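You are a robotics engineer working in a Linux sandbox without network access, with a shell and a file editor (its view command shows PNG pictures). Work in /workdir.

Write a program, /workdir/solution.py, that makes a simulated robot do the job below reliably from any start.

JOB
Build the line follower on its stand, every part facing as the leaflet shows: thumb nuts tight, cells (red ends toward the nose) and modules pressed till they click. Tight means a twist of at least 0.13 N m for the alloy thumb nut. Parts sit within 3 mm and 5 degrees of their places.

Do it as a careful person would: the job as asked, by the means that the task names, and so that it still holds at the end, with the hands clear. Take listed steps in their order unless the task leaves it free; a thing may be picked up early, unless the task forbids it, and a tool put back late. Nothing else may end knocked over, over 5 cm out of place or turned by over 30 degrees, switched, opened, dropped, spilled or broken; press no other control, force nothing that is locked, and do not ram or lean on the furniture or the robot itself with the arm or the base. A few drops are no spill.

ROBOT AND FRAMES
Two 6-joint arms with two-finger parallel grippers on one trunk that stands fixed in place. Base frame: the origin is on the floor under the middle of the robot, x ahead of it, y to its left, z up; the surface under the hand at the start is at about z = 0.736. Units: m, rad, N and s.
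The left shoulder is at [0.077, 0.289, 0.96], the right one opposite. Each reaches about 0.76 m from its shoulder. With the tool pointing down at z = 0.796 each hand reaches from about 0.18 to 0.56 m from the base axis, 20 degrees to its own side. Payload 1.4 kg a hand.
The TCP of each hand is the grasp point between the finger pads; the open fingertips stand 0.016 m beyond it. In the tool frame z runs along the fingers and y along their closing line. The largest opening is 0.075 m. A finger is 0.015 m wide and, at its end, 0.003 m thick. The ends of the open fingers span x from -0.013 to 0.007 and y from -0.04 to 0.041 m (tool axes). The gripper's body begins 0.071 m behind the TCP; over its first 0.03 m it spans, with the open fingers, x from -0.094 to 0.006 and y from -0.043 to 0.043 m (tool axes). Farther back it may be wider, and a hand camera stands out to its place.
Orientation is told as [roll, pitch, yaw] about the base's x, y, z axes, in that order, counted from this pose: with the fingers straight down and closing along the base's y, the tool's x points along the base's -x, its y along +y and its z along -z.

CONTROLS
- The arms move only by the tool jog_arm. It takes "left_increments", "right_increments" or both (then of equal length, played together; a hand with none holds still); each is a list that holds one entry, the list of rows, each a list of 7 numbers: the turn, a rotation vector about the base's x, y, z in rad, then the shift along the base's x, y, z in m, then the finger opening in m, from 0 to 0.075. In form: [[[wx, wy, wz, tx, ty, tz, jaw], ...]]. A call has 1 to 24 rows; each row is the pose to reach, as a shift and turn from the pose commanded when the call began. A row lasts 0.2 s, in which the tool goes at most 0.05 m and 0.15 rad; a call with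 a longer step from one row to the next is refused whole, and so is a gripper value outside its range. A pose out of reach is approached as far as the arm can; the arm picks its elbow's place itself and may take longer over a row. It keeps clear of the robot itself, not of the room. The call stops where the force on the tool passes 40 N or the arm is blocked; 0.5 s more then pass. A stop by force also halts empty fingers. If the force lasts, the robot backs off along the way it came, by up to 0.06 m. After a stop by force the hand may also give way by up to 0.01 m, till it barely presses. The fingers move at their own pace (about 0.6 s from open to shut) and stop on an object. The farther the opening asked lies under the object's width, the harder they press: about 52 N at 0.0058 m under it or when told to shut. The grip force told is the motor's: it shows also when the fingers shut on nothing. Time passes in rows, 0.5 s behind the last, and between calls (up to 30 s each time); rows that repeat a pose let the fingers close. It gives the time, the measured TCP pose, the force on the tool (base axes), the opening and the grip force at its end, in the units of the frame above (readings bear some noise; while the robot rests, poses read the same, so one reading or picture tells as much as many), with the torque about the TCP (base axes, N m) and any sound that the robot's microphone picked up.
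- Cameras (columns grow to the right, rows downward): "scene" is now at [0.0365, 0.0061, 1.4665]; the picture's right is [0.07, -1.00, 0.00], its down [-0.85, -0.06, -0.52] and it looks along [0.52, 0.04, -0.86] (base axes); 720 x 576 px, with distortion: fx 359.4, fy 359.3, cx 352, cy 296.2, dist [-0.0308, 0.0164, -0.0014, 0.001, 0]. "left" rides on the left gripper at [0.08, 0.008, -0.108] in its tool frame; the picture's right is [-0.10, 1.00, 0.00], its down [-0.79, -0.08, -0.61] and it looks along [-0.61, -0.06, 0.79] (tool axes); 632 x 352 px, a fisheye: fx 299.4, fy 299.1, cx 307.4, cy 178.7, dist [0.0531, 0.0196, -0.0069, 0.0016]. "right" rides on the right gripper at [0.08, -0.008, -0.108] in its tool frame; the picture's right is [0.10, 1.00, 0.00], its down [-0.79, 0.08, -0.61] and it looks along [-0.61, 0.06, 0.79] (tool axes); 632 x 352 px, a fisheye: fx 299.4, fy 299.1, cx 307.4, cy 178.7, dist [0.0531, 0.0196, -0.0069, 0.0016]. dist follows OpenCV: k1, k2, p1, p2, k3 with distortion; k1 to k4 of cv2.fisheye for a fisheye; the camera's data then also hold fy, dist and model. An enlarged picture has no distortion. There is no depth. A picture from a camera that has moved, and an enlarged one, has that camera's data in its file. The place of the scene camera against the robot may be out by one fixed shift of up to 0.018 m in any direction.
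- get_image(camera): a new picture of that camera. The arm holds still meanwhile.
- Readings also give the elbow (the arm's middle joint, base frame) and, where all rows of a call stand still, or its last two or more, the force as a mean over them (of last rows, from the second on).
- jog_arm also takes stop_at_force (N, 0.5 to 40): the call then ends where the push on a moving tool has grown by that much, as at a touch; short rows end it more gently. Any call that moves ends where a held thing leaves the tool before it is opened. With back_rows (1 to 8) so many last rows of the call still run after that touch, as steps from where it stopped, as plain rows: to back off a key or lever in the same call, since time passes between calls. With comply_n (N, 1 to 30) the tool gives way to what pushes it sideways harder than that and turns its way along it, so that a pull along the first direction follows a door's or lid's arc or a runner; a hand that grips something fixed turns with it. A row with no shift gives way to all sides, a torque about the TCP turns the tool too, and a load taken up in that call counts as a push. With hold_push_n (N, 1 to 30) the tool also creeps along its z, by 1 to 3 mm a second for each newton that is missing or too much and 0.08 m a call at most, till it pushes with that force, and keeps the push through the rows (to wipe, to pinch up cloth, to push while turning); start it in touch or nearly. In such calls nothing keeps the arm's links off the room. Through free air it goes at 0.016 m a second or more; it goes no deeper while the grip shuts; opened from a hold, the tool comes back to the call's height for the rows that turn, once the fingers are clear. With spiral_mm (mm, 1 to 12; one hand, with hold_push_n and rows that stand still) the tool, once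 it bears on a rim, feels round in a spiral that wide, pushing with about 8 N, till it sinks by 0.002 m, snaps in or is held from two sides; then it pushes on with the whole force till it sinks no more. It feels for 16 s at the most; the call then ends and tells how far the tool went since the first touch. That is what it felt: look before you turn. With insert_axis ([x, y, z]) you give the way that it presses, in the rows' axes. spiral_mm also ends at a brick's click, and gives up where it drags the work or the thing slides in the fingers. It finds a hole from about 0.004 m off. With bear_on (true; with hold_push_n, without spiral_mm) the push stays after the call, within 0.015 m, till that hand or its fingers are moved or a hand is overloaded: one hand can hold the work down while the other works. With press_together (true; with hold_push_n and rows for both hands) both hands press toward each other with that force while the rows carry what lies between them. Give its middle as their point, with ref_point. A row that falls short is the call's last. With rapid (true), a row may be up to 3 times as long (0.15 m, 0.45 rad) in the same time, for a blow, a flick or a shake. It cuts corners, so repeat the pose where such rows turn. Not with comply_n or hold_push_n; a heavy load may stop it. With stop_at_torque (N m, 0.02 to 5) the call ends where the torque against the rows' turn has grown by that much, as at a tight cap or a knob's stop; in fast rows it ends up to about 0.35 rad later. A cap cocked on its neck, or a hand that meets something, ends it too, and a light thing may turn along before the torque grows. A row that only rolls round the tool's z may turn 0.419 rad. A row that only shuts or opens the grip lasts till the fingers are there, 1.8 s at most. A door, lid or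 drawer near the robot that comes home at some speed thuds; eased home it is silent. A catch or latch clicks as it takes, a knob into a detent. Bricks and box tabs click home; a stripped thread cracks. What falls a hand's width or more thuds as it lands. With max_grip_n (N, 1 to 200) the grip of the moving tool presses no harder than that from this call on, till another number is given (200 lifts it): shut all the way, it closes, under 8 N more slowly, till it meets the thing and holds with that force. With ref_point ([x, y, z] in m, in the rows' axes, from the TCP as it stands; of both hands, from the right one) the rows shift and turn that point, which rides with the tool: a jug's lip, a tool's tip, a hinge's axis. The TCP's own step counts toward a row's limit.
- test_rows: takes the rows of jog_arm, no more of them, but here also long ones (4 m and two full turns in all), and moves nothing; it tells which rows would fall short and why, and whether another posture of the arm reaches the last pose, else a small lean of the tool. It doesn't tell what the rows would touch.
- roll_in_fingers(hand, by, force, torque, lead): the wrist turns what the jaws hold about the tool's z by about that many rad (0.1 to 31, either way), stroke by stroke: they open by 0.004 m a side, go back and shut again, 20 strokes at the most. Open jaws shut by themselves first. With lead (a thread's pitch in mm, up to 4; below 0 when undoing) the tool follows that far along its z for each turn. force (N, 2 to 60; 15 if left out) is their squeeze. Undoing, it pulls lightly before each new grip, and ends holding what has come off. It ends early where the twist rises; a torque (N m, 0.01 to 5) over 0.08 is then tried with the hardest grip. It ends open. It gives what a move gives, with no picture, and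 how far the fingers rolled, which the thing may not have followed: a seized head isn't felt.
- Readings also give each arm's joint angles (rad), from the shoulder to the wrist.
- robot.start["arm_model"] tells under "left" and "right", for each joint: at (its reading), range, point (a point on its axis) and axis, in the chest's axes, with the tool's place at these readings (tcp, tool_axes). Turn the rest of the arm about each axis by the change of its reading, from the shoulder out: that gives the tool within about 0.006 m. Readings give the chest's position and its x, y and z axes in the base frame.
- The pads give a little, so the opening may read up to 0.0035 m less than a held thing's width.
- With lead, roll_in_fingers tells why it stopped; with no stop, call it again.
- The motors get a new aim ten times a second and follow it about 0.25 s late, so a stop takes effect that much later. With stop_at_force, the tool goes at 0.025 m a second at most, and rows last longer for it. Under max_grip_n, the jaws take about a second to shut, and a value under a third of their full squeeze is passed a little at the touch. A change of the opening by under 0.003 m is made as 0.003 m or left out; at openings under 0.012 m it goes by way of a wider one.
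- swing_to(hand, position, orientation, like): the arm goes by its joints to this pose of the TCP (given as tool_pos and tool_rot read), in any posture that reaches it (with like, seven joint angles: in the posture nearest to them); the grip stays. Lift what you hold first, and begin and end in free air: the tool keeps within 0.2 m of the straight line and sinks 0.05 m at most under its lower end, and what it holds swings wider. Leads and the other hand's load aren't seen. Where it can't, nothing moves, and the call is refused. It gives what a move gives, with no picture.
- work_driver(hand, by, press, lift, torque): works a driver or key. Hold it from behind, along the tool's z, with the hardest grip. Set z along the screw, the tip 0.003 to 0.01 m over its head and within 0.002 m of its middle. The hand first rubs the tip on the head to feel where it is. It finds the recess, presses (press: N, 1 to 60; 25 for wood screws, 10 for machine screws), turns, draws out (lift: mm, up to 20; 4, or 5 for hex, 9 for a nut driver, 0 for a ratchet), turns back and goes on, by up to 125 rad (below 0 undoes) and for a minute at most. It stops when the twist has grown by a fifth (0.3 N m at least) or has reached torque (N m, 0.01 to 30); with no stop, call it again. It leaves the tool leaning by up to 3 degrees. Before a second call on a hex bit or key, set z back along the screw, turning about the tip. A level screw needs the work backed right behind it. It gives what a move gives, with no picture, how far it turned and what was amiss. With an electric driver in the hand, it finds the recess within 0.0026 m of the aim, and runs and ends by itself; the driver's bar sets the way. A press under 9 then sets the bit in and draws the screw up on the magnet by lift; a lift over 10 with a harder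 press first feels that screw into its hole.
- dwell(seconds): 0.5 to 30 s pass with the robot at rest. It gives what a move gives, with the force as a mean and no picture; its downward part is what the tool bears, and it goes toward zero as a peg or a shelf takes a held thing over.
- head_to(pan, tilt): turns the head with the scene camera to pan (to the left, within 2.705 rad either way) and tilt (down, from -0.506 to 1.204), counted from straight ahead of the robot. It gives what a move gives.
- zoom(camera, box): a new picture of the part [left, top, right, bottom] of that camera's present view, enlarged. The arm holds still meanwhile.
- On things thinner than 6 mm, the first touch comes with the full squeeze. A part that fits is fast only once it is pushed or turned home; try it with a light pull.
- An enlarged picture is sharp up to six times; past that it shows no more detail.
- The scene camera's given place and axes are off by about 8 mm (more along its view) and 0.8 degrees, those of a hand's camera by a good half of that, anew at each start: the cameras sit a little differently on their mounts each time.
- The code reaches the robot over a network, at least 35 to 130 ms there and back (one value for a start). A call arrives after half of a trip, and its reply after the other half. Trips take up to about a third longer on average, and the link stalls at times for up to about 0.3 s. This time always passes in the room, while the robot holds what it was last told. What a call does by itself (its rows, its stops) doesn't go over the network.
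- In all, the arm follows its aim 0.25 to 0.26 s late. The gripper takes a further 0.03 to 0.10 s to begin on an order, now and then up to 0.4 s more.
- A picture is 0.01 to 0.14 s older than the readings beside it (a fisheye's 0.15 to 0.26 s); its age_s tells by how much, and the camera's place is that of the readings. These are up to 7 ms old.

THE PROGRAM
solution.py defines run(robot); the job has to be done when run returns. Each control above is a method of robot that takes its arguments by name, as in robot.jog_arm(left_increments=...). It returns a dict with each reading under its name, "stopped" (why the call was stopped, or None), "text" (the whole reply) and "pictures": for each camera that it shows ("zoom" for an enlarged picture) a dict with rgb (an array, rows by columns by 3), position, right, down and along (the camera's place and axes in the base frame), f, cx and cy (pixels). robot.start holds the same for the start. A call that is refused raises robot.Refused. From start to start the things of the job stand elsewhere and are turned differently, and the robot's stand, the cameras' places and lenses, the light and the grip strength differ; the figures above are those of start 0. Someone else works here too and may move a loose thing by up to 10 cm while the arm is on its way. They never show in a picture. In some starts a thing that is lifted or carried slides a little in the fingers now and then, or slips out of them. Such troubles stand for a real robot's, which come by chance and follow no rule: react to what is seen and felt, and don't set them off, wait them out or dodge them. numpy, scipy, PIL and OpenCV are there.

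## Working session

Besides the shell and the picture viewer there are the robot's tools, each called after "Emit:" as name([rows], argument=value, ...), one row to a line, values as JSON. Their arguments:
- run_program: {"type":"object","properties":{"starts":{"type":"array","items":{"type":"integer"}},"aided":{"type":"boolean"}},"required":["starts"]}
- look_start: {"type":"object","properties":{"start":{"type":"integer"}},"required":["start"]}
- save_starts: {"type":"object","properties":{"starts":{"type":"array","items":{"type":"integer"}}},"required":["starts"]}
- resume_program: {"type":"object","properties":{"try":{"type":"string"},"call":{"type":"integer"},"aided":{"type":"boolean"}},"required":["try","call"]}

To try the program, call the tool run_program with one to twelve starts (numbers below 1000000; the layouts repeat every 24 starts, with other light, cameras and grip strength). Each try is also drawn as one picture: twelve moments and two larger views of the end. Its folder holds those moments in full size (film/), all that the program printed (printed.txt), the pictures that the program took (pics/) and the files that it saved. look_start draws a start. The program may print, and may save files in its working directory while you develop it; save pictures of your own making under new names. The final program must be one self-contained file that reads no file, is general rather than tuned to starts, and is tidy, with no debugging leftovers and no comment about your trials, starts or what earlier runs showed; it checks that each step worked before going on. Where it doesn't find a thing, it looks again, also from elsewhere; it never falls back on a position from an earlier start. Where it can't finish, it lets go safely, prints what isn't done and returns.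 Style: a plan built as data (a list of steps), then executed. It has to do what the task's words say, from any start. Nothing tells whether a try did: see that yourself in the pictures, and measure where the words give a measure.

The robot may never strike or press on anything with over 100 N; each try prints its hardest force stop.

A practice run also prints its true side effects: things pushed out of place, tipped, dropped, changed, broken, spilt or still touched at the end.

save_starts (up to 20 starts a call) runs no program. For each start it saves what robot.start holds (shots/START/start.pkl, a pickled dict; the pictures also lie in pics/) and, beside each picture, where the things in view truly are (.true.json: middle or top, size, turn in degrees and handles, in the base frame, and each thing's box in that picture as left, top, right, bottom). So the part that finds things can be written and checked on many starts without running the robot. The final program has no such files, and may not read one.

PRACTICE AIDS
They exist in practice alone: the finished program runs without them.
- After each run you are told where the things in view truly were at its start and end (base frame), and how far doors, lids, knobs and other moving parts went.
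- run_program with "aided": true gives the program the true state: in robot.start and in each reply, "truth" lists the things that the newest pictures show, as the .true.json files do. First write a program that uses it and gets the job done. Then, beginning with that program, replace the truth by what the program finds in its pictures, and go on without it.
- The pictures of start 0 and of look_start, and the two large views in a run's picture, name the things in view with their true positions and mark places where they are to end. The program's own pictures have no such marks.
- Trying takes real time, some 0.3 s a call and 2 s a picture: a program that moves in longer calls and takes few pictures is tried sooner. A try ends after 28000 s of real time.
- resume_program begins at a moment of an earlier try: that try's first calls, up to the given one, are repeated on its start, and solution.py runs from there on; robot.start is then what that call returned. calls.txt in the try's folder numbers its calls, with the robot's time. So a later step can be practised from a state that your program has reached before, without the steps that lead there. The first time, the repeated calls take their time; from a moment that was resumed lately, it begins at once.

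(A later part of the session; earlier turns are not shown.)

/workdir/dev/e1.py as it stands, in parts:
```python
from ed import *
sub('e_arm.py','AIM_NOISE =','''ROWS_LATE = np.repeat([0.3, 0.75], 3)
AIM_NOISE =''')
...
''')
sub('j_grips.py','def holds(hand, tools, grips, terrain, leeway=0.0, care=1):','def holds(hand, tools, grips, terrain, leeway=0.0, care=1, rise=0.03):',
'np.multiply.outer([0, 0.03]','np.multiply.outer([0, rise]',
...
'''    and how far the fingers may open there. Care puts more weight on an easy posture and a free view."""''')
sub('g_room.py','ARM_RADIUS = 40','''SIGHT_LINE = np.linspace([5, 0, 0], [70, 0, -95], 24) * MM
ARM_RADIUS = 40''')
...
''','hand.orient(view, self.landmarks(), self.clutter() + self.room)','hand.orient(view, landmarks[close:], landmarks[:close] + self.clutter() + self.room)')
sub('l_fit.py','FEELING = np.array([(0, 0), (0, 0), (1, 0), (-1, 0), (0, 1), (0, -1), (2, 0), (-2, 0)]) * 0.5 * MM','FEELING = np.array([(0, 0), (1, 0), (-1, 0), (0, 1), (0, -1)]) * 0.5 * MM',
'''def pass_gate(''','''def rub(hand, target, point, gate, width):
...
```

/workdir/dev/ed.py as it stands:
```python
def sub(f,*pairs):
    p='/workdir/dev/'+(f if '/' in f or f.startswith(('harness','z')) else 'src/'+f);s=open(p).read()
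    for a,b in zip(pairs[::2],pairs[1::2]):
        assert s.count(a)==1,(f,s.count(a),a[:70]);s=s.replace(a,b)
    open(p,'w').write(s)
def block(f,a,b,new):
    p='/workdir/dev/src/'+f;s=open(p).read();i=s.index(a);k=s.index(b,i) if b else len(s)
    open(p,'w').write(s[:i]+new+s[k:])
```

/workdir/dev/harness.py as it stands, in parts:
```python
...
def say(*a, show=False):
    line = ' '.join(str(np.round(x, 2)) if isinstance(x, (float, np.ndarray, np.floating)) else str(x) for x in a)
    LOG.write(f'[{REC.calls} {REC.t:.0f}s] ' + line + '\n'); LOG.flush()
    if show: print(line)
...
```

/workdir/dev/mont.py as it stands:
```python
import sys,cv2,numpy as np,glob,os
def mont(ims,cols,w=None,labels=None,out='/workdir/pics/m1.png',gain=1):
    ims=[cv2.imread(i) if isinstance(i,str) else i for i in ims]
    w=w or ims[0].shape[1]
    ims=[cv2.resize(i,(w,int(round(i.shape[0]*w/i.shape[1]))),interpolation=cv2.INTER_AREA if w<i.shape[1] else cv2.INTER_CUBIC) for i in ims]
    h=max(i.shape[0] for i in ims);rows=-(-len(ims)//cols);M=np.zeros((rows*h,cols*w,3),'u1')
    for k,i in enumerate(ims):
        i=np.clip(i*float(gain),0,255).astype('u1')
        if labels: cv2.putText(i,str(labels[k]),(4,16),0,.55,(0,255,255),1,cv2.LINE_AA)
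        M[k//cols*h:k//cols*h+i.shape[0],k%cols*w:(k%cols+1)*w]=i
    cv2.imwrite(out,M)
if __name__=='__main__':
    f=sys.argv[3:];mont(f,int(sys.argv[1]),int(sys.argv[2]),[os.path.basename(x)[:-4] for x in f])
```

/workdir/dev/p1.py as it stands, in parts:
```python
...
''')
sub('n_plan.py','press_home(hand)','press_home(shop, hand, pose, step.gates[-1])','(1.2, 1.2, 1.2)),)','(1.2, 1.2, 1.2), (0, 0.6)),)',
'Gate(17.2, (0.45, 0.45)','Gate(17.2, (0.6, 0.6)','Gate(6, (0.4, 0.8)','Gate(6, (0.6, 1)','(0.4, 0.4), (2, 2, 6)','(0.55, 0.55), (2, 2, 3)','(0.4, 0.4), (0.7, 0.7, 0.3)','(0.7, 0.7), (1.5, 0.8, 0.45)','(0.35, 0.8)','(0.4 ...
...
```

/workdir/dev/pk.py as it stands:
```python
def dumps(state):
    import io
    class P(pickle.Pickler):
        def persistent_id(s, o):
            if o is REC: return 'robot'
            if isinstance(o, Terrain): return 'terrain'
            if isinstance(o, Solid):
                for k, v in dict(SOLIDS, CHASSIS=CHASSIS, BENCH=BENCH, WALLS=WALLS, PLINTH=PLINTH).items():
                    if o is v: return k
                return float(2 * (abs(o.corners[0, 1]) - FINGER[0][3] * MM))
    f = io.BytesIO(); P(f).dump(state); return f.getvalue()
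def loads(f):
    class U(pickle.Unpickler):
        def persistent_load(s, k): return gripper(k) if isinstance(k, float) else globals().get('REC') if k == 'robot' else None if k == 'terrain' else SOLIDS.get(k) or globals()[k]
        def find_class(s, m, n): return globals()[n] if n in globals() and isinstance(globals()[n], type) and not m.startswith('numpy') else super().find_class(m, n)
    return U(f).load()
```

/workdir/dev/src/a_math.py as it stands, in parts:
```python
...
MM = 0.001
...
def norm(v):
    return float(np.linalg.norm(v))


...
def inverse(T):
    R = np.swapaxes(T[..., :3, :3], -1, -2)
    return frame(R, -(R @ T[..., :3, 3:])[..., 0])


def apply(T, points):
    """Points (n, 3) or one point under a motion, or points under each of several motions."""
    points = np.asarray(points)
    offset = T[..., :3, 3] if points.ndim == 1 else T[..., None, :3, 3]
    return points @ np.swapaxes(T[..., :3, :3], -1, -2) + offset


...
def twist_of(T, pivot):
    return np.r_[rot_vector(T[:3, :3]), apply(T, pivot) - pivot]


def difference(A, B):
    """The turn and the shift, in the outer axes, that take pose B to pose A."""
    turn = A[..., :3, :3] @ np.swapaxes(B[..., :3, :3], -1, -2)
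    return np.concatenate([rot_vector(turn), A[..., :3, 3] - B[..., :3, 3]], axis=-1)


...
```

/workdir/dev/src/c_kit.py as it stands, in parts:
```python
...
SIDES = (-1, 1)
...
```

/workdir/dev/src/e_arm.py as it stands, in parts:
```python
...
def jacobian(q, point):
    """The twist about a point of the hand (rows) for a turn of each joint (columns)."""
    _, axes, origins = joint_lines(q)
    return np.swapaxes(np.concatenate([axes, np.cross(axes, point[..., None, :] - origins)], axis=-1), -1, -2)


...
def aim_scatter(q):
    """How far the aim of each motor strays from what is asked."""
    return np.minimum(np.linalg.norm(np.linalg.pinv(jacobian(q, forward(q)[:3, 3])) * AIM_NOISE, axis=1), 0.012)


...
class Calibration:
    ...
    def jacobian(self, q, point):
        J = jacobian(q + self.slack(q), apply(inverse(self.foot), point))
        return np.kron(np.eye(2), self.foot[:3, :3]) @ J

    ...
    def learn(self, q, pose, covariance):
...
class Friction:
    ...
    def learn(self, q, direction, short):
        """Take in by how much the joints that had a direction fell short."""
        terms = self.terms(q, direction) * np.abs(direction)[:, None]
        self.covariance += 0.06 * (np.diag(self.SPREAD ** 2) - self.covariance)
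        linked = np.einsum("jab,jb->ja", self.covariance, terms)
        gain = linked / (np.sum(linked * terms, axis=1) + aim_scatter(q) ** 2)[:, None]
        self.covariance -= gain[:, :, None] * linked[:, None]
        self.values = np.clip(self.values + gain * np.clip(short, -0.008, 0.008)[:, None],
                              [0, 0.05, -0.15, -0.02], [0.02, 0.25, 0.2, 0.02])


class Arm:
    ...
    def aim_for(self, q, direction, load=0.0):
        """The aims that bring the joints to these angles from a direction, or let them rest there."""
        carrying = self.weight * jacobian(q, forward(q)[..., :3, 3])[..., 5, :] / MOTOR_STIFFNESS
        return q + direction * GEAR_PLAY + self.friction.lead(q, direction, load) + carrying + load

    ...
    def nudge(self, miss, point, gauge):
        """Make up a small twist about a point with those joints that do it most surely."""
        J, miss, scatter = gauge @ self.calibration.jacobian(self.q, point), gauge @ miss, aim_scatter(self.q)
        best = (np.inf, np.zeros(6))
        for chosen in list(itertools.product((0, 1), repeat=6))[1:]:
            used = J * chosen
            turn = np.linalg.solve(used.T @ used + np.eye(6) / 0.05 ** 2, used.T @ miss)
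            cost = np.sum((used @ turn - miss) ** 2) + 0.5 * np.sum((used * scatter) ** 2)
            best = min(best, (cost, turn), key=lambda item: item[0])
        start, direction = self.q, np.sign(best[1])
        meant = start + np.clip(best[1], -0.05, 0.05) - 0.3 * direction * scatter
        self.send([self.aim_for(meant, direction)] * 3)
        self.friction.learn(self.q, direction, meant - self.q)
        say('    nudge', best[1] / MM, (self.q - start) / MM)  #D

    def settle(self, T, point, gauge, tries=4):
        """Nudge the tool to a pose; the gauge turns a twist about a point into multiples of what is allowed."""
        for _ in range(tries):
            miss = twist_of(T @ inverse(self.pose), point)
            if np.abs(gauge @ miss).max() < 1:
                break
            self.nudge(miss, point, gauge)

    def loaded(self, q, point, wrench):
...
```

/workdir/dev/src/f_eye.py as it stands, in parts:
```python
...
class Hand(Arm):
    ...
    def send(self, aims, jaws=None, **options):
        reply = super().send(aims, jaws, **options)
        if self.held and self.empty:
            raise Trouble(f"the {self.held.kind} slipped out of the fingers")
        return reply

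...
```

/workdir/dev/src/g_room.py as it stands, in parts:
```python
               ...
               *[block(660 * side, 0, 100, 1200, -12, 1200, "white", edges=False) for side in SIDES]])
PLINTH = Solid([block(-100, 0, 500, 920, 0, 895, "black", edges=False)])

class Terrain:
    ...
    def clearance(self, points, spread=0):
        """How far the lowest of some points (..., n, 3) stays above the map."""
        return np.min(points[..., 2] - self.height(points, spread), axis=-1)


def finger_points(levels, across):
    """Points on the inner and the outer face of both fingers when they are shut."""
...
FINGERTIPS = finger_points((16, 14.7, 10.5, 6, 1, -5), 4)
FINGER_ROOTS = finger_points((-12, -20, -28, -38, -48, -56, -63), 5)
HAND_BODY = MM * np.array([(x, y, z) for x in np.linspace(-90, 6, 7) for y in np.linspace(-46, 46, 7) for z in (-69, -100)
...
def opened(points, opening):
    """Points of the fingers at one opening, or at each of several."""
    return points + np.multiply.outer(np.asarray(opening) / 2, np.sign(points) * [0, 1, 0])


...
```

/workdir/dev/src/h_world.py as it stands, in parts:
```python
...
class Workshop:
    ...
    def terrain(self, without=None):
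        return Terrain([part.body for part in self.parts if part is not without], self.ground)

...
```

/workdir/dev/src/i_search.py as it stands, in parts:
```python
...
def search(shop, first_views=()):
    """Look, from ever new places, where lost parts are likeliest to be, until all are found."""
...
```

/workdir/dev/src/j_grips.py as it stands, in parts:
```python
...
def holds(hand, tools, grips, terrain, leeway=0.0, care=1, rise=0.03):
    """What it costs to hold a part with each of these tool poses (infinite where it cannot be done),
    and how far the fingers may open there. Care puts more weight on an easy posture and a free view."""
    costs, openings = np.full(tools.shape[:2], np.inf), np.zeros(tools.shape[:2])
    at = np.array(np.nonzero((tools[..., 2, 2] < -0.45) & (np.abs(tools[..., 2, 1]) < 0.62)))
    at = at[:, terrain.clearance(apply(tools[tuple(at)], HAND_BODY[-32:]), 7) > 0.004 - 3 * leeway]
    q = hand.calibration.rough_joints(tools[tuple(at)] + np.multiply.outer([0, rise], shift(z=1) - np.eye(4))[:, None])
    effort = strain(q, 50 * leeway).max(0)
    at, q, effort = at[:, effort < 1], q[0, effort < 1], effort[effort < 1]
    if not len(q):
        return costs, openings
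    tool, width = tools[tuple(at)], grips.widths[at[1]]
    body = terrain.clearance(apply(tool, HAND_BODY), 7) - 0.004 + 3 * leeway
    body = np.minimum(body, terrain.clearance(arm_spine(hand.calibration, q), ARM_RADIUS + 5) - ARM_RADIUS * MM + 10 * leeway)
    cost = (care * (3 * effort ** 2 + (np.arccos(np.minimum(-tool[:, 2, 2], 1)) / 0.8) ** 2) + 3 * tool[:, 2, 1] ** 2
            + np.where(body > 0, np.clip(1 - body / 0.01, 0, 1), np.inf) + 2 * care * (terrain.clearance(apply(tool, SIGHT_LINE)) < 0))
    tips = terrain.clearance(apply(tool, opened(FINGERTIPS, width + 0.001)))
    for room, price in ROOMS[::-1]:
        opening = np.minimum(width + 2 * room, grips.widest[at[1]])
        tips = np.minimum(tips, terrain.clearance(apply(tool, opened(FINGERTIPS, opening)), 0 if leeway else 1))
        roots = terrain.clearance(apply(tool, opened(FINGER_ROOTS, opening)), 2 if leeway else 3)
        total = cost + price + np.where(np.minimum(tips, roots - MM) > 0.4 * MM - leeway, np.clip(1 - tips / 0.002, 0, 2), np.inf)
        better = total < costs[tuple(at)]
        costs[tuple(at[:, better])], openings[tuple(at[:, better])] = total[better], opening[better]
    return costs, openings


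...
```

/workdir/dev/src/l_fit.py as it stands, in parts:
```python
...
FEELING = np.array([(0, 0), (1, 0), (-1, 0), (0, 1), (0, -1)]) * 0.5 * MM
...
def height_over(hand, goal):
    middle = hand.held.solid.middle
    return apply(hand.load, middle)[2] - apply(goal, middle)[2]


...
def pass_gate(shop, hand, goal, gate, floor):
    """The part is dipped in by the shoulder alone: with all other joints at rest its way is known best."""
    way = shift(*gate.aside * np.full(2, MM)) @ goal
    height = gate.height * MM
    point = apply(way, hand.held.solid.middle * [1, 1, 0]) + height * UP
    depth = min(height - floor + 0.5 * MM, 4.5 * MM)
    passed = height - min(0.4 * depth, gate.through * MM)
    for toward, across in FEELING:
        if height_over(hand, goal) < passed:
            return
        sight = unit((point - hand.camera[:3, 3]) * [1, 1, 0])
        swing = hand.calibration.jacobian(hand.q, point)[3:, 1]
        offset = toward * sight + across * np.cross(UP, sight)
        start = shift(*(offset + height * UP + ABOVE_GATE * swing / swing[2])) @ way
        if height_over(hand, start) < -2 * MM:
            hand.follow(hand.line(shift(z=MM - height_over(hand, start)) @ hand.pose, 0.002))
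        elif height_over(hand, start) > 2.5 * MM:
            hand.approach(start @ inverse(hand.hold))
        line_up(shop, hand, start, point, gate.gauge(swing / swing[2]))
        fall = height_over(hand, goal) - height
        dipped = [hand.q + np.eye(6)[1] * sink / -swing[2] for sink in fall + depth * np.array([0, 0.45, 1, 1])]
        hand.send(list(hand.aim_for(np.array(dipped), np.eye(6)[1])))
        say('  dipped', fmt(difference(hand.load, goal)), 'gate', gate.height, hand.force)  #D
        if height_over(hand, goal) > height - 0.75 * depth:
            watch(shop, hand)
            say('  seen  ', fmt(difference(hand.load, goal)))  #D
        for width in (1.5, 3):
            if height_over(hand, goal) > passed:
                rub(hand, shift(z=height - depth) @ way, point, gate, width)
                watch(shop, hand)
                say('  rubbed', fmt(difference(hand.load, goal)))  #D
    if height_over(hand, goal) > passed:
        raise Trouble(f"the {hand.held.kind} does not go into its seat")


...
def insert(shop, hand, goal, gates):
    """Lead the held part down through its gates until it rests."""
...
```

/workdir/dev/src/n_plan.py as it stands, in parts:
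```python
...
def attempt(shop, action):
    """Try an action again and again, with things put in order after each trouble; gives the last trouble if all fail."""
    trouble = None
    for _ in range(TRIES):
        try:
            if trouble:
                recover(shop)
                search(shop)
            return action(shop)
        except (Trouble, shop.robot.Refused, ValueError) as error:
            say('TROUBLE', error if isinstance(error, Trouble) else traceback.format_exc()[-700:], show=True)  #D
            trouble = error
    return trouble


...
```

```bash
cd /workdir/dev; cat src/m_nut.py src/i_search.py src/f_eye.py
```

```text
# ----------------------------------------------------------------------------
# Screwing a thumb nut down
# ----------------------------------------------------------------------------

PITCH = 0.8 * MM
THREAD = 6 * PITCH
TIGHT = 0.15
WRIST_DRAG = 0.07
PUSH = 1.5
LIGHT_SQUEEZE = 0.0032


class Spanner:
    """A hand's postures round a nut, ordered so that going through them turns it clockwise.

    A slight lean is best, as the wrist can then make the strokes while the arm stays nearly still.
    """

    STEP = 2 * np.pi / len(SYMMETRIES["thumb nut"])
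    CENTRED = np.diag(1 / np.r_[np.radians([2, 2, 8]), 2.2 * MM, 2.2 * MM, 2.2 * MM])

    def __init__(self, shop, nut, seat):
        self.shop, self.nut, self.seat = shop, nut, seat
        grips, terrain, choices = grips_of(nut.kind, 5), shop.terrain(nut), []
        for hand in shop.hands:
            costs, openings = holds(hand, tools_at(nut.kind, seat, grips), grips, terrain, rise=THREAD)
            for k in np.flatnonzero(np.isfinite(costs).sum(0) > 3):
                q = hand.calibration.rough_joints(seat @ SYMMETRIES[nut.kind] @ grips.poses[k])
                for possible, run in itertools.groupby(np.argsort(q[:, 5]), lambda turn: np.isfinite(costs[turn, k])):
                    run = list(run)
                    if possible and len(run) > 3:
                        cost = ((60 + 100 * np.ptp(q[run, :3], axis=0).sum()) / (len(run) - 1) + 2 * grips.costs[k]
                                + costs[run, k].mean() + (hand is not shop.working))
                        choices.append((cost, hand, SYMMETRIES[nut.kind][run[0]] @ grips.poses[k], grips.widths[k],
                                        openings[run, k].min(), q[run]))
        if not choices:
            raise Trouble("there is no room to turn the thumb nut")
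        _, self.hand, self.grip, self.width, opening, q = min(choices, key=lambda choice: choice[0])
        self.open, self.shut = min(opening, self.width + 0.012), self.width - LIGHT_SQUEEZE
        self.last, self.middle = len(q) - 1, np.argmin(np.abs(q[:, 5]))
        self.at, self.pace = self.middle, min(1.45, 0.17 / np.abs(np.diff(q[:, :5], axis=0)).max())
        self.q = q  #D
        say('spanner', self.hand.hand, len(q), self.middle, 'pace', self.pace, 'along', self.grip[:3, 2], 'tip', apply(self.grip, np.array([0, 0, .016])) / MM, self.open / MM)  #D

    def tool(self, place):
        return shift(z=self.nut.thread) @ self.seat @ frame(rot_z(-place * self.STEP)) @ self.grip

    def sweep(self, end, pace, push=0.0):
        """Aims that lead from the present place of the stroke to another, with a gentle start and finish."""
        hand, rows = self.hand, np.arange(1, int(abs(end - self.at) / pace + 1.2 * pace) + 2)
        speeds = np.minimum(pace, 0.5 * np.minimum(rows, rows[::-1]))
        places = self.at + (end - self.at) * np.cumsum(speeds) / speeds.sum()
        start, *path = (hand.joints(self.tool(place)) for place in (self.at, *places))
        wrench = np.r_[0, 0, 0, -push * UP]
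        return [aim + hand.loaded(q, self.nut.middle, wrench) for aim, q in zip(hand.aims_along(start, path)[0], [*path, path[-1]])]

    def note_place(self):
        turn = self.hand.pose[:3, :3] @ self.tool(self.last / 2)[:3, :3].T
        self.at = self.last / 2 - rot_vector(turn)[2] / self.STEP

    def go_back(self, start):
        """Ease off, open, go back and see that the fingers stand round the nut."""
        hand, back = self.hand, self.sweep(start, self.pace)
        rest = hand.aim_for(hand.q, np.zeros(6))
        if hand.send([rest, rest, *back], [hand.jaw] + [self.open] * (len(back) + 1), rapid=True)["stopped"]:
            raise Trouble("the hand is held up at the thumb nut")
        self.off = fmt(difference(hand.pose, self.tool(start)))[3:]  #D
        hand.settle(self.tool(start), self.nut.middle, self.CENTRED, 3)
        self.note_place()

    def turn(self, end, pace, **options):
        """Shut the fingers and turn the nut; tells whether the turn was stopped."""
        hand, start = self.hand, self.at
        shutting = [hand.aim_for(hand.q, np.zeros(6))] if hand.jaw != self.shut else []
        aims = shutting + self.sweep(end, pace, PUSH)
        stopped = hand.send(aims, [self.shut] * len(aims), **options)["stopped"]
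        self.note_place()
        say('  stroke', self.off, start, self.at, self.nut.thread / MM, 'gap', hand.gap / MM, hand.reply[hand.hand + '_grasp_force'], 'twist', hand.twist, fmt(difference(hand.pose, self.tool(self.at)))[[0, 1, 3, 4, 5]])  #D
        if hand.gap < max(self.shut + 0.0008, self.width - 0.005):
            raise Trouble("the fingers have lost the thumb nut")
        self.nut.thread = max(0.0, self.nut.thread - (self.at - start) * self.STEP / (2 * np.pi) * PITCH)
        return stopped

    def resists(self):
        """With a new grip, where the wrist reads truest, try short turns: a tight nut holds the hand back."""
        self.go_back(max(0, min(self.middle, self.last - 1)))
        twists = []
        for step in (0.3, 0.3, 0.3):
            self.turn(self.at + step, 0.5)
            twists.append(self.hand.twist - WRIST_DRAG)
        self.hand.grip(self.shut)
        return max(twists) > TIGHT

    def tighten(self):
        """Run the nut down briskly with a light grip, then with a hard one and a feel for its stop,
        until it has twice withstood the twist of a tight one."""
        hand, nut = self.hand, self.nut
        hand.jaw = self.open
        self.shop.travel(hand, hand.joints(shift(z=0.018) @ self.tool(self.at)))
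        if not locate(self.shop, hand, nut, [shift(z=nut.thread) @ self.seat]):
            lose(self.shop, nut)
            raise Trouble("the thumb nut is not on its stud")
        hand.approach(self.tool(self.at))
        while nut.thread > 0.2 * PITCH:
            self.go_back(0)
            self.turn(min(self.last, (nut.thread / PITCH - 0.08) * 2 * np.pi / self.STEP), self.pace, rapid=True)
        self.shut = self.width - SQUEEZE
        for _ in range(int(7 * 2 * np.pi / self.STEP / self.last)):
            self.go_back(0)
            stopped = self.turn(self.last, 0.5, stop_at_torque=0.16)
            if (stopped or hand.twist > TIGHT + WRIST_DRAG) and self.resists() and self.resists():
                hand.grip(self.open)
                withdraw(hand)
                return hand
        raise Trouble("the thumb nut does not get tight")
# ----------------------------------------------------------------------------
# Searching for parts
# ----------------------------------------------------------------------------

SEARCH_GRID = np.mgrid[-0.58:0.585:0.01, -0.34:0.285:0.01, 0:0.005:0.01][..., 0].transpose(1, 2, 0)
SURVEY_DISTANCE = 0.29


def study(shop, hand, place, kinds, width, part=None):
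    """Take a close view of a place and tell what lies there; a known part is first tried where it should be."""
    view = hand.view(place, width)
    others = shop.landmarks(part) + [known.body for known in shop.parts if known is not part and not known.fitted
                                     and not known.on_rest] + hand.bodies()
    scale = max(2, round(view.f * MM / norm(place - view.pose[:3, 3])))
    novelty, terrain = Novelty(view, others, scale, 15), shop.terrain(part)
    findings = [] if part is None else [confirm(novelty, others, part, terrain)]
    plain = part and (part.on_rest or part.kind not in MAIN_COLOURS) and findings[0].match > 0.48
    if not plain:
        findings += identify(novelty, others, place, kinds, terrain)
    best = max(findings, key=lambda found: found.worth * (1.06 if part and found is findings[0] else 1), default=None)
    say('study', place / MM, [(f.kind[:4], int(np.degrees(np.arccos(np.clip(f.pose[2, 2], -1, 1)))), int(f.evidence), int(f.area), round(float(f.match), 2)) for f in ([best] + findings[:3] if best else [])])  #D
    snap('study', view, [(SOLIDS[best.kind], best.pose)] if best else others, others)  #D
    if not (plain or best and best.sound):
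        return None
    if best.kind == "buzzer":
        best.pose = turned_buzzer(view, best.pose, others, (part or best).pose)
    return best


def turned_buzzer(view, pose, others, earlier):
    """A buzzer looks alike after a quarter turn but for its strips; where they do not show, the earlier pose decides."""
    across, along = strip_gap(view, pose, others)
    say('strips', across, along)  #D
    wrong = across > along + 0.06 if across else along < 0.04 if along else abs(pose[:3, 0] @ earlier[:3, 0]) < 0.7
    return pose @ frame(rot_z(np.pi / 2)) if wrong else pose


def take_stock(shop, hand, view):
    """Find lost parts among the things that stand out in a wide view; gives the cells of the search grid it covers."""
    novelty = Novelty(view, shop.landmarks() + shop.clutter() + shop.room + hand.bodies(), 2, 8)

    def in_sight(points):
        x, y, z = np.moveaxis(apply(inverse(view.pose), points), -1, 0)
        return (np.abs(x) < 0.85 * z) & (y > -1.4 * z) & (np.linalg.norm(points - view.pose[:3, 3], axis=-1) < 0.42)

    for _, spot in novelty.spots()[:16]:
        known = any(np.min(np.linalg.norm(apply(part.pose, outer_points(part.kind))[:, :2] - spot[:2], axis=1)) < 0.012
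                    for part in shop.parts)
        if not shop.lost or known or not in_sight(spot):
            continue
        kinds = {part.kind for part in shop.lost + shop.parts if not (part.fitted or part.on_rest)}
        found = study(shop, hand, spot, sorted(kinds), 0.2 if "deck" in kinds else 0.1)
        for part in [part for part in shop.lost if found and part.kind == found.kind][:1]:
            part.pose = found.pose
            shop.lost.remove(part)
            shop.parts.append(part)
    open_ground = cv2.erode((novelty.depth > 0.15).astype(np.uint8), np.ones((9, 9))) > 0
    pixels = view.project(SEARCH_GRID + [0, 0, 0.005])
    at = tuple(np.clip(pixels / 2, 0, np.array(novelty.shape[::-1]) - 1).astype(int).T[::-1].transpose(0, 2, 1))
    unhidden = np.linalg.norm(novelty.points[at] - SEARCH_GRID, axis=-1) < 0.03
    return view.inside(pixels, 10) & open_ground[at] & unhidden & in_sight(SEARCH_GRID)


def survey(shop, hand, q, point):
    hand.jaw = 0.015
    shop.travel(hand, q)
    view = shop.look(hand, point, 0.66)
    if not view.oriented and len(hand.calibration.sightings) < 3:
        return np.zeros(SEARCH_GRID.shape[:2], bool)
    return take_stock(shop, hand, view)


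def search(shop, first_views=()):
    """Look, from ever new places, where lost parts are likeliest to be, until all are found."""
    free = within_reach(SEARCH_GRID) & (Terrain([], shop.ground).height(SEARCH_GRID) < 0.01)
    x, y = SEARCH_GRID[..., 0], SEARCH_GRID[..., 1]
    hope = np.where((np.abs(x) < 0.51) & (y > -0.29) & (y < 0.18), 1.0, 0.15)
    for part in shop.lost:
        if part.pose is not None:
            hope += 20 * np.exp(-np.sum((SEARCH_GRID - part.middle)[..., :2] ** 2, axis=-1) / 0.11 ** 2)
    hope, cameras = hope * free, []
    for hand, point in first_views:
        hope[survey(shop, hand, shop.viewpoint(point, SURVEY_DISTANCE, [hand])[1], point)] *= 0.05
    for turn in range(16):
        if not shop.lost:
            return
        point = SEARCH_GRID[np.unravel_index(np.argmax(cv2.GaussianBlur(hope, (0, 0), 5) * free), hope.shape)]
        hope *= 1 - 0.5 * np.exp(-np.sum((SEARCH_GRID - point) ** 2, axis=-1) / 0.06 ** 2)
        try:
            hand, q = shop.viewpoint(point, SURVEY_DISTANCE - 0.05 * (turn > 5), shop.hands, 0.4 * (turn > 5), cameras)
        except Trouble:
            continue
        hope[survey(shop, hand, q, point)] *= 0.05
        cameras = cameras[-3:] + [hand.camera[:3, 3]]


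def lose(shop, part):
    if part in shop.parts:
        shop.parts.remove(part)
    part.on_rest, part.on_chassis, part.fitted = False, False, ""
    shop.lost.append(part)


def locate(shop, hand, part, guesses):
    """Find a part on the chassis from guesses of its pose; tells whether it shows."""
    others = [known.body for known in shop.parts if known is not part] + shop.fixtures
    view = shop.look(hand, part.middle, max(0.13, norm(part.solid.high - part.solid.low) + 0.04))
    others += hand.bodies(view.pose @ inverse(hand.mount))
    fits = [(fit_edges([view], [(part.solid, start)], others, part.middle, stiffness(1.5 * DEG, MM), (12, 6, 3), spacing=4), start)
            for start in guesses]
    fit, start = max(fits, key=lambda item: item[0].match)
    say('  located', part.kind, fit.match, fmt(twist_of(fit.motion @ start @ inverse(guesses[0]), part.middle)))  #D
    snap('located', view, [(part.solid, fit.motion @ start)], others)  #D
    if fit.match > 0.4:
        part.pose = fit.motion @ start
    return fit.match > 0.4


def check_on(shop, hand, part):
    """Look at a part that a hand hovers over; it counts as lost if it is not there."""
    wide = shop.look(hand, part.middle, 0.4)
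    if part.on_chassis and locate(shop, hand, part, [part.pose]):
        return
    found = study(shop, hand, part.middle, [part.kind], max(0.11, norm(part.solid.high - part.solid.low) + 0.05), part)
    if not found:
        lose(shop, part)
        take_stock(shop, hand, wide)
        raise Trouble(f"the {part.kind} is no longer where it was")
    part.pose = found.pose
# ----------------------------------------------------------------------------
# Finding the board, and a hand with its camera
# ----------------------------------------------------------------------------

BOARD_HEIGHT = 0.75
SETTLING = 0.4


def find_board(picture):
    """The pose of the board in the base frame, from a picture of the scene camera, and how well it fits."""
    camera = camera_pose(picture)
    ahead = frame(rot_z(-90 * DEG), (0.52, 0, BOARD_HEIGHT))
    view = View(picture, inverse(ahead) @ camera)
    bodies = [(BENCH, np.eye(4)), (CHASSIS, np.eye(4))] + [(SOLIDS[kind], pose) for kind, pose in RESTS]
    pixels = view.project(np.mgrid[-0.5:0.5:45j, -0.2:0.38:26j, 0:0:1j].reshape(3, -1).T)
    depth, colour, owner, _ = trace(view, bodies, pixels)
    points = apply(view.pose, view.rays(pixels) * depth[:, None])[owner >= 0]
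    emphasis = np.array([0.35, 1, 1], np.float32)
    expected = tones(colour[owner >= 0] ** 2, 110) * emphasis
    expected -= expected.mean(0)
    image = tones(view.smooth(view.f / 200), view.level) * emphasis
    guesses = []
    for yaw in np.arange(-30, 31, 2.5) * DEG:
        places = np.mgrid[-0.3:0.3:41j, -0.15:0.15:21j, 0:0:1j].reshape(3, -1).T
        at = view.project(points @ rot_z(yaw).T + places[:, None]).astype(np.float32)
        shown = view.inside(at)[..., None]
        seen = cv2.remap(image, at, None, cv2.INTER_NEAREST)
        seen = (seen - np.sum(seen * shown, axis=1, keepdims=True) / (shown.sum(1, keepdims=True) + 1)) * shown
        score = np.sum(seen * expected, axis=(1, 2)) / np.sqrt(np.sum(seen ** 2, axis=(1, 2)) + 1e-6)
        guesses.append((score.max(), frame(rot_z(yaw), places[score.argmax()])))
    prior = stiffness(np.array([1, 1, 5]) * DEG, 0.02)
    fits = []
    for _, guess in sorted(guesses, key=lambda item: -item[0])[:3]:
        fit = fit_edges([view], shifted(bodies, guess), [], guess[:3, 3], prior,
                        (0.03 * view.f, 0.015 * view.f, 5, 3))
        fits.append((fit.match, ahead @ fit.motion @ guess))
    match, board = max(fits, key=lambda item: item[0])
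    return frame(rot_z(np.arctan2(board[1, 0], board[0, 0])), (*board[:2, 3], BOARD_HEIGHT)), match


def fit_fingers(view, opening, prior):
    """Correct the pose of a view, given in the tool's frame, by the fingers that it shows."""
    fingers, scale, fits = gripper(opening), view.f / 500, []
    for nearer in (0, 7, -7, 14, -14):
        start = shift(*(-nearer * MM * view.pose[:3, 2]))
        for _, turn in search_shift(view, [(fingers, start)], [], 50 * scale, count=2):
            fits.append(fit_edges([view], [(fingers, np.eye(4))], [], view.pose[:3, 3], prior,
                                  (24 * scale, 16 * scale, 8 * scale, 4, 3), turn @ start, spacing=4))
        if max(fit.match for fit in fits) > 0.75:
            break
    return max(fits, key=lambda fit: fit.match)


class Hand(Arm):
    """An arm with its camera and with what it holds."""

    def __init__(self, robot, hand, board):
        super().__init__(robot, hand, board)
        lens = robot.start["pictures"][hand]
        self.focal = np.array([[lens["f"], 0, lens["cx"]], [0, lens["fy"], lens["cy"]], [0, 0, 1]])
        self.distortion = np.array(lens["dist"], float)
        self.frame_size = np.array(lens["rgb"].shape[1::-1])
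        self.told_mount = inverse(read_pose(robot.start, hand)) @ camera_pose(lens)
        self.mount = self.told_mount
        self.held, self.width, self.match = None, 0.0, 1.0
        self.hold = self.first_hold = np.eye(4)

    @property
    def load(self):
        """The pose of the held part."""
        return self.pose @ self.hold

    @property
    def empty(self):
        return self.gap < self.width - 0.0055

    def give_up(self):
        """The part that was held, with its last pose."""
        part, self.held, self.weight = self.held, None, 0.0
        part.pose = self.load
        return part

    def send(self, aims, jaws=None, **options):
        reply = super().send(aims, jaws, **options)
        if self.held and self.empty:
            raise Trouble(f"the {self.held.kind} slipped out of the fingers")
        return reply

    @property
    def camera(self):
        return self.pose @ self.mount

    def picture(self, direction, half):
        """An enlarged picture round a direction of the camera, with this tangent of half its angle."""
        middle = direction[:2] / max(direction[2], 0.02)
        ends = cv2.fisheye.distortPoints(np.array([[middle - (half, 0), middle, middle + (half, 0)]]),
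                                         self.focal, self.distortion)[0]
        box = np.clip([[ends[0, 0], ends[1, 1] - 10], [ends[2, 0], ends[1, 1] + 10]],
                      [(0, 0), (40, 20)], self.frame_size - [(40, 20), (0, 0)])
        if not self.rested:
            time.sleep(SETTLING)
            self.rested = True
        reply = self.robot.zoom(camera=self.hand, box=box.ravel().tolist())
        keep(self, reply)  #D
        picture = reply["pictures"]["zoom"]
        self.listen(reply)
        self.take_pose(camera_pose(picture) @ inverse(self.told_mount))
        return picture

    def view(self, point, width):
        """A view of at least this width round a point."""
        direction = apply(inverse(self.camera), point)
        beyond = max(0.0, np.arctan2(abs(direction[1]), direction[2]) - 0.52)
        half = np.tan(min(beyond + np.arctan(width / 2 / norm(direction)), 0.92))
        return View(self.picture(direction, max(half, 0.2)), self.camera)

    def bodies(self, tool=None):
        tool = self.pose if tool is None else tool
        return [(gripper(self.gap), tool)] + ([(self.held.solid, tool @ self.hold)] if self.held else [])

    def learn_mount(self):
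        """Find where the camera sits on the hand from pictures of the fingers."""
        prior, self.calibration.sightings = stiffness(0.7 * DEG, 5 * MM), []
        for opening, half in ((OPEN, 0.55), (0.02, 0.4)):
            if abs(self.gap - opening) > 0.002:
                self.grip(opening)
            picture = self.picture(apply(inverse(self.mount), np.array([0, 0, -0.008])), half)
            fit = fit_fingers(View(picture, self.mount), self.gap, prior)
            if fit.match < 0.55:
                raise Trouble(f"the {self.hand} camera does not show its fingers")
            self.mount, prior = inverse(fit.motion) @ self.mount, fit.certainty / 4

    def orient(self, view, landmarks, others, trust):
        """Correct a view's pose, and the arm's calibration, by things whose places are known.

        The points of an edge err together, so however many they are, they count as a few.
        """
        pivot, doubt = self.pose[:3, 3], self.calibration.doubt(self.q)
        spread = np.sqrt(np.diag(doubt))
        reach = view.f * (norm(spread[:3]) + norm(spread[3:]) / view.pose[2, 3])
        prior = np.linalg.inv(4 * doubt)

        def fitted(start, first):
            return fit_edges([view], landmarks, shifted(others, start) + self.bodies(), pivot, prior,
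                             (first, 0.45 * first, 4, 3)[int(first < 12):], start, spacing=8)

        fits = [fitted(np.eye(4), np.clip(1.5 * reach, 10, 24))]
        if reach > 14 or fits[0].match < 0.55:
            variances, turns = np.linalg.eigh(doubt[:3, :3])
            steps = (doubt[:, :3] @ turns / np.sqrt(variances)).T[1:]
            rolls, guesses = np.linspace(-0.12, 0.12, 7) if reach > 0.05 * view.f else (-0.02, 0, 0.02), []
            for counts in itertools.product(*[range(-2, 3) if norm(step[:3]) > 0.03 else [0] for step in steps]):
                start = motion(counts @ steps, pivot)
                found = search_shift(view, shifted(landmarks, start), shifted(others, start) + self.bodies(),
                                     np.clip(3 * reach, 40, 80), rolls, count=3)
                guesses += [(score, turn @ start) for score, turn in found]
            fits += [fitted(guess, 20) for _, guess in sorted(guesses, key=lambda guess: -guess[0])[:4]]
        fit = max(fits, key=lambda fit: fit.match)
        view.oriented = fit.match > 0.45 and fit.support > (12 if reach < 0.05 * view.f else 120)
        if view.oriented:
            view.pose = inverse(fit.motion) @ view.pose
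            others = others + self.bodies(view.pose @ inverse(self.mount))
            fit = fit_edges([view], landmarks, others, pivot, prior / 4, (3,), spacing=6)
            scatter = (4 + fit.support / 15) * np.linalg.inv(fit.certainty)
            seen = twist_of(inverse(fit.motion) @ view.pose @ inverse(self.camera), pivot)
            view.pose = motion(doubt @ np.linalg.solve(doubt + scatter / trust, seen), pivot) @ self.camera
            self.calibration.learn(self.q, view.pose @ inverse(self.mount), scatter)
        return fit
```

```bash
cd /workdir/dev; grep -n -A6 "^FINGER" src/c_kit.py | head -20; cat ed.py; cat u9.py; for r in 044_start32 044_start31 043_start22; do grep -h "  travel" ../runs/$r/log.txt | python -c "
import sys,re,numpy as np
v=[]
for l in sys.stdin:
    m=re.search(r'miss \[([^\]]*)\]',l)
    if m: a=np.array(m.group(1).split(),float); v.append((np.linalg.norm(a[3:]),np.linalg.norm(a[:3])))
v=np.array(v); print(len(v), np.percentile(v,[50,75,90,97,100],axis=0).T.round(1))
"; done; ls ../runs | tail -12
```

```text
192:FINGER = [(16, -4.5, 3, 0.5, 2.3), (14.7, -6, 6.2, -0.05, 2.75), (-12, -28, 6.2, 0.45, 7.55),
193-          (-26.3, -40, 6.4, 1.5, 13.35), (-47.7, -62.7, 6.6, 2.8, 22.1), (-53.8, -86, 6.6, 3.75, 24.8),
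194-          (-62.8, -93.6, 6.6, 5, 24.6)]
195-
196-
197-def gripper(opening):
198-    """The fingers and the body of a hand; only the front of the fingers has edges to be fitted."""
def sub(f,*pairs):
    p='/workdir/dev/'+(f if '/' in f or f.startswith(('harness','z')) else 'src/'+f);s=open(p).read()
    for a,b in zip(pairs[::2],pairs[1::2]):
        assert s.count(a)==1,(f,s.count(a),a[:70]);s=s.replace(a,b)
    open(p,'w').write(s)
def block(f,a,b,new):
    p='/workdir/dev/src/'+f;s=open(p).read();i=s.index(a);k=s.index(b,i) if b else len(s)
    open(p,'w').write(s[:i]+new+s[k:])
from u6 import *
def why(w,part,g):
    o=[part.kind,np.round(part.middle/MM),'tilt %.0f'%np.degrees(np.arccos(np.clip(part.pose[2,2],-1,1))),'x',np.round(part.pose[:2,0],1),'z',np.round(part.pose[:2,2],1)]
    for h in w.hands:
        v=(part.middle-h.calibration.foot[:3,3])[:2];o+=[h.hand[0],'r%.2f'%norm(v),np.round(unit(v),1)]
    o+=['near',[(p.kind[:4],np.round((p.middle-part.middle)[:2]/MM)) for p in w.parts if p is not part and norm(p.middle-part.middle)<.07]]
    print('   ',*o)
def simulate(w,part,g,aside=False):
    J=Journey(w,part,g);o=''
    for n in range(6):
        try:
            s=J.start();H=s.hand;aw=not np.isfinite(J.best_start().cost)
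            H.hold,H.width=inverse(s.grip),s.width
            pose,last,_=J.next_stop(H,aside)
        except Trouble as e: why(w,part,g);return o+'!!'
        R=settled(part.kind,pose[:3,:3])
        o+=('%.0f'%s.cost if n==0 else '')+(f'*{s.skew/DEG:.0f}' if aw else '')+H.hand[0].upper()+('/' if not last and R[2]@pose[2,:3]<.99 else '')
        part.pose=lying(part.kind,R,apply(pose,part.solid.middle),J.terrain)
        if last or aside: break
    return o
if __name__=='__main__':
  for s in map(int,sys.argv[1:]):
    w=fake(s);populate(w,s);o=[];t0=time.time()
    for part in w.parts[4:]:
        if part.middle[1]<0: continue
        last=max(i for i,(k,g) in enumerate(GOALS) if k==part.kind);J=Journey(w,part,GOALS[last][1])
        now=J.any_start().cost;J.terrain=Terrain([(SOLIDS[k],g) for k,g in GOALS[:last]],J.terrain)
        if not J.any_start().cost<now+1: o.append('['+part.kind[:3]+simulate(w,part,GOALS[last][1],True)+']')
    for k,g in GOALS:
        ps=[p for p in w.parts if p.kind==k and not p.fitted]
        if not ps: w.parts.append(Part(k,g,True));o.append('-');continue
        part=min(ps,key=lambda p:Journey(w,p,g).best_start().cost)
        tilt=np.degrees(np.arccos(np.clip(part.pose[2,2],-1,1)));r=simulate(w,part,g)
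        o.append(k[:3]+(f'({tilt:.0f})' if tilt>5 and k!='cell' else '')+r);part.pose=g;part.fitted=True
    print(s,*o,'%.0fs'%(time.time()-t0),flush=True)
95 [[ 5.  17.  25.5 28.8 43.6]
 [ 1.   1.7  3.1  4.6  8.8]]
79 [[ 4.6  9.9 22.  24.5 27.3]
 [ 0.6  1.1  2.2  2.6  2.9]]
25 [[4.6 5.5 6.7 7.  7.1]
 [0.6 0.9 1.  1.  1. ]]
034_start12
035_start12
036_start12
037_start12
038_start22
039_start22
040_start22
041_start22
042_start22
043_start22
044_start31
044_start32
```

```bash
cd /workdir/dev; grep -n -A8 "^def difference" src/a_math.py; head -20 src/a_math.py; cat > /tmp/e.py <<'EOF'
import sys; sys.path.insert(0,'/workdir/dev')
from ed import *
sub('g_room.py','block(-100, 0, 500, 920, 0, 895','block(-77, 0, 544, 920, 0, 895',
 'FINGER_ROOTS = finger_points((-12, -20, -28, -38, -48, -56, -63), 5)',
 'FINGER_HEELS = MM * np.array([(-93, y * side, -51) for y in (4, 14, 24) for side in SIDES])\nFINGER_ROOTS = np.vstack([finger_points((-12, -20, -28, -38, -48, -56, -63), 5), FINGER_HEELS])')
sub('e_arm.py','[0, 0.05, -0.15, -0.02], [0.02, 0.25, 0.2, 0.02])','[0.001, 0.09, -0.05, -0.006], [0.016, 0.2, 0.11, 0.006])',
 '''"""Make up a small twist about a point with those joints that do it most surely."""
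        J, miss, scatter = gauge @ self.calibration.jacobian(self.q, point), gauge @ miss, aim_scatter(self.q)
''','''"""Make up a small twist about a point with those joints that do it most surely; tells whether the hand was free to go."""
        slopes = self.calibration.jacobian(self.q, point)
        J, miss, scatter = gauge @ slopes, gauge @ miss, aim_scatter(self.q)
''',
 '''        self.send([self.aim_for(meant, direction)] * 3)
        self.friction.learn(self.q, direction, meant - self.q)
        say('    nudge', best[1] / MM, (self.q - start) / MM)  #D
''','''        stopped = self.send([self.aim_for(meant, direction)] * 3)["stopped"]
        free = not stopped and norm(slopes[3:] @ (meant - self.q)) < max(3.5 * MM, 0.6 * norm(slopes[3:] @ (meant - start)))
        if free:
            self.friction.learn(self.q, direction, meant - self.q)
        say('    nudge', best[1] / MM, (self.q - start) / MM, '' if free else 'BLOCKED')  #D
        return free
''',
 '''        for _ in range(tries):
            miss = twist_of(T @ inverse(self.pose), point)
            if np.abs(gauge @ miss).max() < 1:
                break
            self.nudge(miss, point, gauge)
''','''        blocked = 0
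        for _ in range(tries):
            miss = twist_of(T @ inverse(self.pose), point)
            if np.abs(gauge @ miss).max() < 1 or blocked > 1:
                break
            blocked += not self.nudge(miss, point, gauge)
''')
sub('f_eye.py','''    """An arm with its camera and with what it holds."""

''','''    """An arm with its camera, with what it holds and with the poses in which it came to grief."""

    mishaps = ()

''')
sub('j_grips.py','''    tips = terrain.clearance(apply(tool, opened(FINGERTIPS, width + 0.001)))
''','''    for mishap in hand.mishaps:
        cost += 2.5 * np.exp(-np.sum((difference(tool, mishap) / np.repeat([0.25, 0.04], 3)) ** 2, axis=1))
    tips = terrain.clearance(apply(tool, opened(FINGERTIPS, width + 0.001)))
''')
sub('l_fit.py','''    passed = height - min(0.4 * depth, gate.through * MM)
    for toward, across in FEELING:
        if height_over(hand, goal) < passed:
            return
''','''
    def passed():
        astray = norm(twist_of(hand.load @ inverse(way), point)[3:5])
        return height_over(hand, goal) < height - min(0.4 * depth, gate.through * MM) and astray < 5.5 * MM

    for toward, across in FEELING:
        if passed():
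            return
''','''            if height_over(hand, goal) > passed:
                rub''','''            if not passed():
                rub''','''    if height_over(hand, goal) > passed:
        raise''','''    if not passed():
        raise''')
sub('n_plan.py','''    """Try an action again and again, with things put in order after each trouble; gives the last trouble if all fail."""
    trouble = None
''','''    """Try an action again and again, with things put in order after each trouble; gives the last trouble if all fail.

    A hand that was held up has learnt a false friction, which is forgotten, and it shuns that pose from then on.
    """
    trouble, frictions = None, {hand: hand.friction.values for hand in shop.hands}
''','''            trouble = error
''','''            trouble, hand = error, shop.working
            if hand:
                hand.friction.values, hand.mishaps = frictions[hand], (*hand.mishaps, hand.pose)
''')
EOF
python /tmp/e.py && python build.py z2.py z3.py && head -30 u6.py
```

```text
94:def difference(A, B):
95-    """The turn and the shift, in the outer axes, that take pose B to pose A."""
96-    turn = A[..., :3, :3] @ np.swapaxes(B[..., :3, :3], -1, -2)
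97-    return np.concatenate([rot_vector(turn), A[..., :3, 3] - B[..., :3, 3]], axis=-1)
98-
99-
100-def moved(T, twist):
101-    return frame(rot(twist[:3]) @ T[:3, :3], T[:3, 3] + twist[3:])
102-
import contextlib
import itertools
import time
from dataclasses import dataclass, field
from functools import cache, partial

import cv2
import numpy as np
from scipy.spatial import ConvexHull
from scipy.spatial.transform import Rotation

MM = 0.001
DEG = np.pi / 180
UP = np.array([0.0, 0, 1])


# ----------------------------------------------------------------------------
# Rigid motions
# ----------------------------------------------------------------------------

from u4 import *
# chart tests with the poses found in the surveys
import r1
KINDS = {'drive unit': 'drive unit', 'clamp bar': 'clamp bar', 'upper deck': 'deck', 'lithium cell': 'cell', 'line sensor': 'line sensor',
         'alloy thumb nut': 'thumb nut', 'controller board': 'controller', 'driver module': 'driver', 'buzzer module': 'buzzer', 'range sensor': 'range sensor'}
def populate(w,s):
    B=board(s);byaw=np.arctan2(B[1,0],B[0,0])
    for t in r1.truth(s):
        k=KINDS.get(t['name'])
        if k not in LOOSE: continue
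        c=apply(inverse(B),np.array(t['centre']));tilt=t.get('tilt',0)
        if k=='cell': R=np.eye(3)
        else: R=min(stances(k),key=lambda st:abs(np.degrees(np.arccos(np.clip(st[0][2,2],-1,1)))-tilt))[0]
        w.parts.append(Part(k,lying(k,rot_z(t['yaw']*DEG-byaw)@R,c,w.ground)))
def simulate(w,part,g):
    J=Journey(w,part,g);o=''
    for n in range(5):
        try:
            H,grip,width,opening=J.start();c=J.best_start()[0]
            H.hold,H.width=inverse(grip),width
            pose,last,_=J.next_stop(H)
        except Trouble as e: return o+'!!'
        o+=('%.0f'%c if n==0 else '')+H.hand[0].upper();part.pose=pose
        if last: break
    return o
if __name__=='__main__':
  for s in map(int,sys.argv[1:]):
    w=fake(s);populate(w,s);o=[];t0=time.time()
    for k,g in GOALS:
        ps=[p for p in w.parts if p.kind==k and not p.fitted]
```

```bash
cd /workdir/dev; cat lib.py | head -50; ls ../runs/*/cp_*ready*.pkl ../runs/044*/cp_*after2.pkl ../runs/043*/cp*after14.pkl ../runs/037*/cp*after14.pkl 2>/dev/null; (OMP_NUM_THREADS=1 python u9.py 0 1 2 3 4 5 6 7 8 9 10 11 > /tmp/u9a.txt 2>&1 &) ; (OMP_NUM_THREADS=1 python u9.py 12 13 14 15 16 17 18 19 20 21 22 23 > /tmp/u9b.txt 2>&1 &)
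```

```text
import glob,json,pickle,time,sys,os
for _f in sorted(glob.glob('/workdir/dev/src/*.py')): exec(compile(open(_f).read(),_f,'exec'))
from mont import mont
np.set_printoptions(precision=3,suppress=True,linewidth=200)
def load(f):
    p=json.load(open(f+'.json'));p['rgb']=cv2.imread(f+'.png')[:,:,::-1].copy();return p
def campose(p):
    U,_,V=np.linalg.svd(np.c_[p['right'],p['down'],p['along']]);return frame(U@V,p['position'])
def overlay(view,bodies,others=(),scale=2,crop=None,gain=None,spacing=3,col=(0,255,0)):
    line=outline(view,list(bodies),list(others),spacing)
    gain=gain or 130/view.level
    im=cv2.resize(np.clip(view.rgb[:,:,::-1]*gain,0,255).astype('u1'),None,fx=scale,fy=scale,interpolation=cv2.INTER_CUBIC)
    for u in np.round((line.pixels+.5)*scale-.5).astype(int): im[u[1],u[0]]=col; im[u[1],min(u[0]+1,im.shape[1]-1)]=col
    if crop is True and len(line.pixels):
        c=(line.pixels.min(0)+line.pixels.max(0))/2*scale;h=(np.ptp(line.pixels,axis=0).max()/2+12)*scale
        im=cv2.getRectSubPix(im,(int(2*h),int(2*h)),(float(int(c[0]))+.5,float(int(c[1]))+.5))
    elif crop not in (None,True): im=im[int(crop[1]*scale):int(crop[3]*scale),int(crop[0]*scale):int(crop[2]*scale)]
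    return im
def render(view,bodies,step=1):
    u,v=np.meshgrid(np.arange(0,view.size[0],step),np.arange(0,view.size[1],step))
    d,c,o,_=trace(view,bodies,np.c_[u.ravel(),v.ravel()].astype(float))
    return c.reshape(*u.shape,3)[:,:,::-1].astype('u1')
def say(*a,**k):
    if os.environ.get('SAY'): print(*a)
def snap(*a,**k): pass
def fmt(d): return np.r_[d[:3] / DEG, d[3:] / MM]
exec(open('/workdir/dev/pk.py').read())
def keep(*a): pass
def checkpoint(*a): pass
IDLE_FRICTION = np.array([4.5, 6, 5, 8, 10, 10]) * 1e-3; LOAD_FRICTION=.14; SAG=np.full(6,.035)
def folder(run): return glob.glob(f'/workdir/runs/{run}' + ('' if '_' in run else '_*'))[0]
def stored(run,call):
    shop,hand,p=loads(open(f'{folder(run)}/v{call:04d}.pkl','rb'));p['rgb']=cv2.imdecode(p['rgb'],1)[:,:,::-1].copy();return shop,hand,p
def replay(run,call):
    shop,hand,p=stored(run,call);shop.ground=Terrain(shop.fixtures+shop.room)
    class R:
        n=call
        def zoom(s,**k): s.n+=1;return dict(text='',pictures=dict(zoom=stored(run,s.n-1)[2]))
    hand.robot=R();hand.rested=True;return shop,hand
../runs/020_start12/cp_0041_ready.pkl
../runs/022_start12/cp_0038_ready.pkl
../runs/037_start12/cp_0659_after14.pkl
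../runs/038_start22/cp_0051_ready.pkl
../runs/043_start22/cp_1042_after14.pkl
../runs/044_start31/cp_0048_ready.pkl
../runs/044_start31/cp_0151_after2.pkl
../runs/044_start32/cp_0048_ready.pkl
../runs/044_start32/cp_0163_after2.pkl
```

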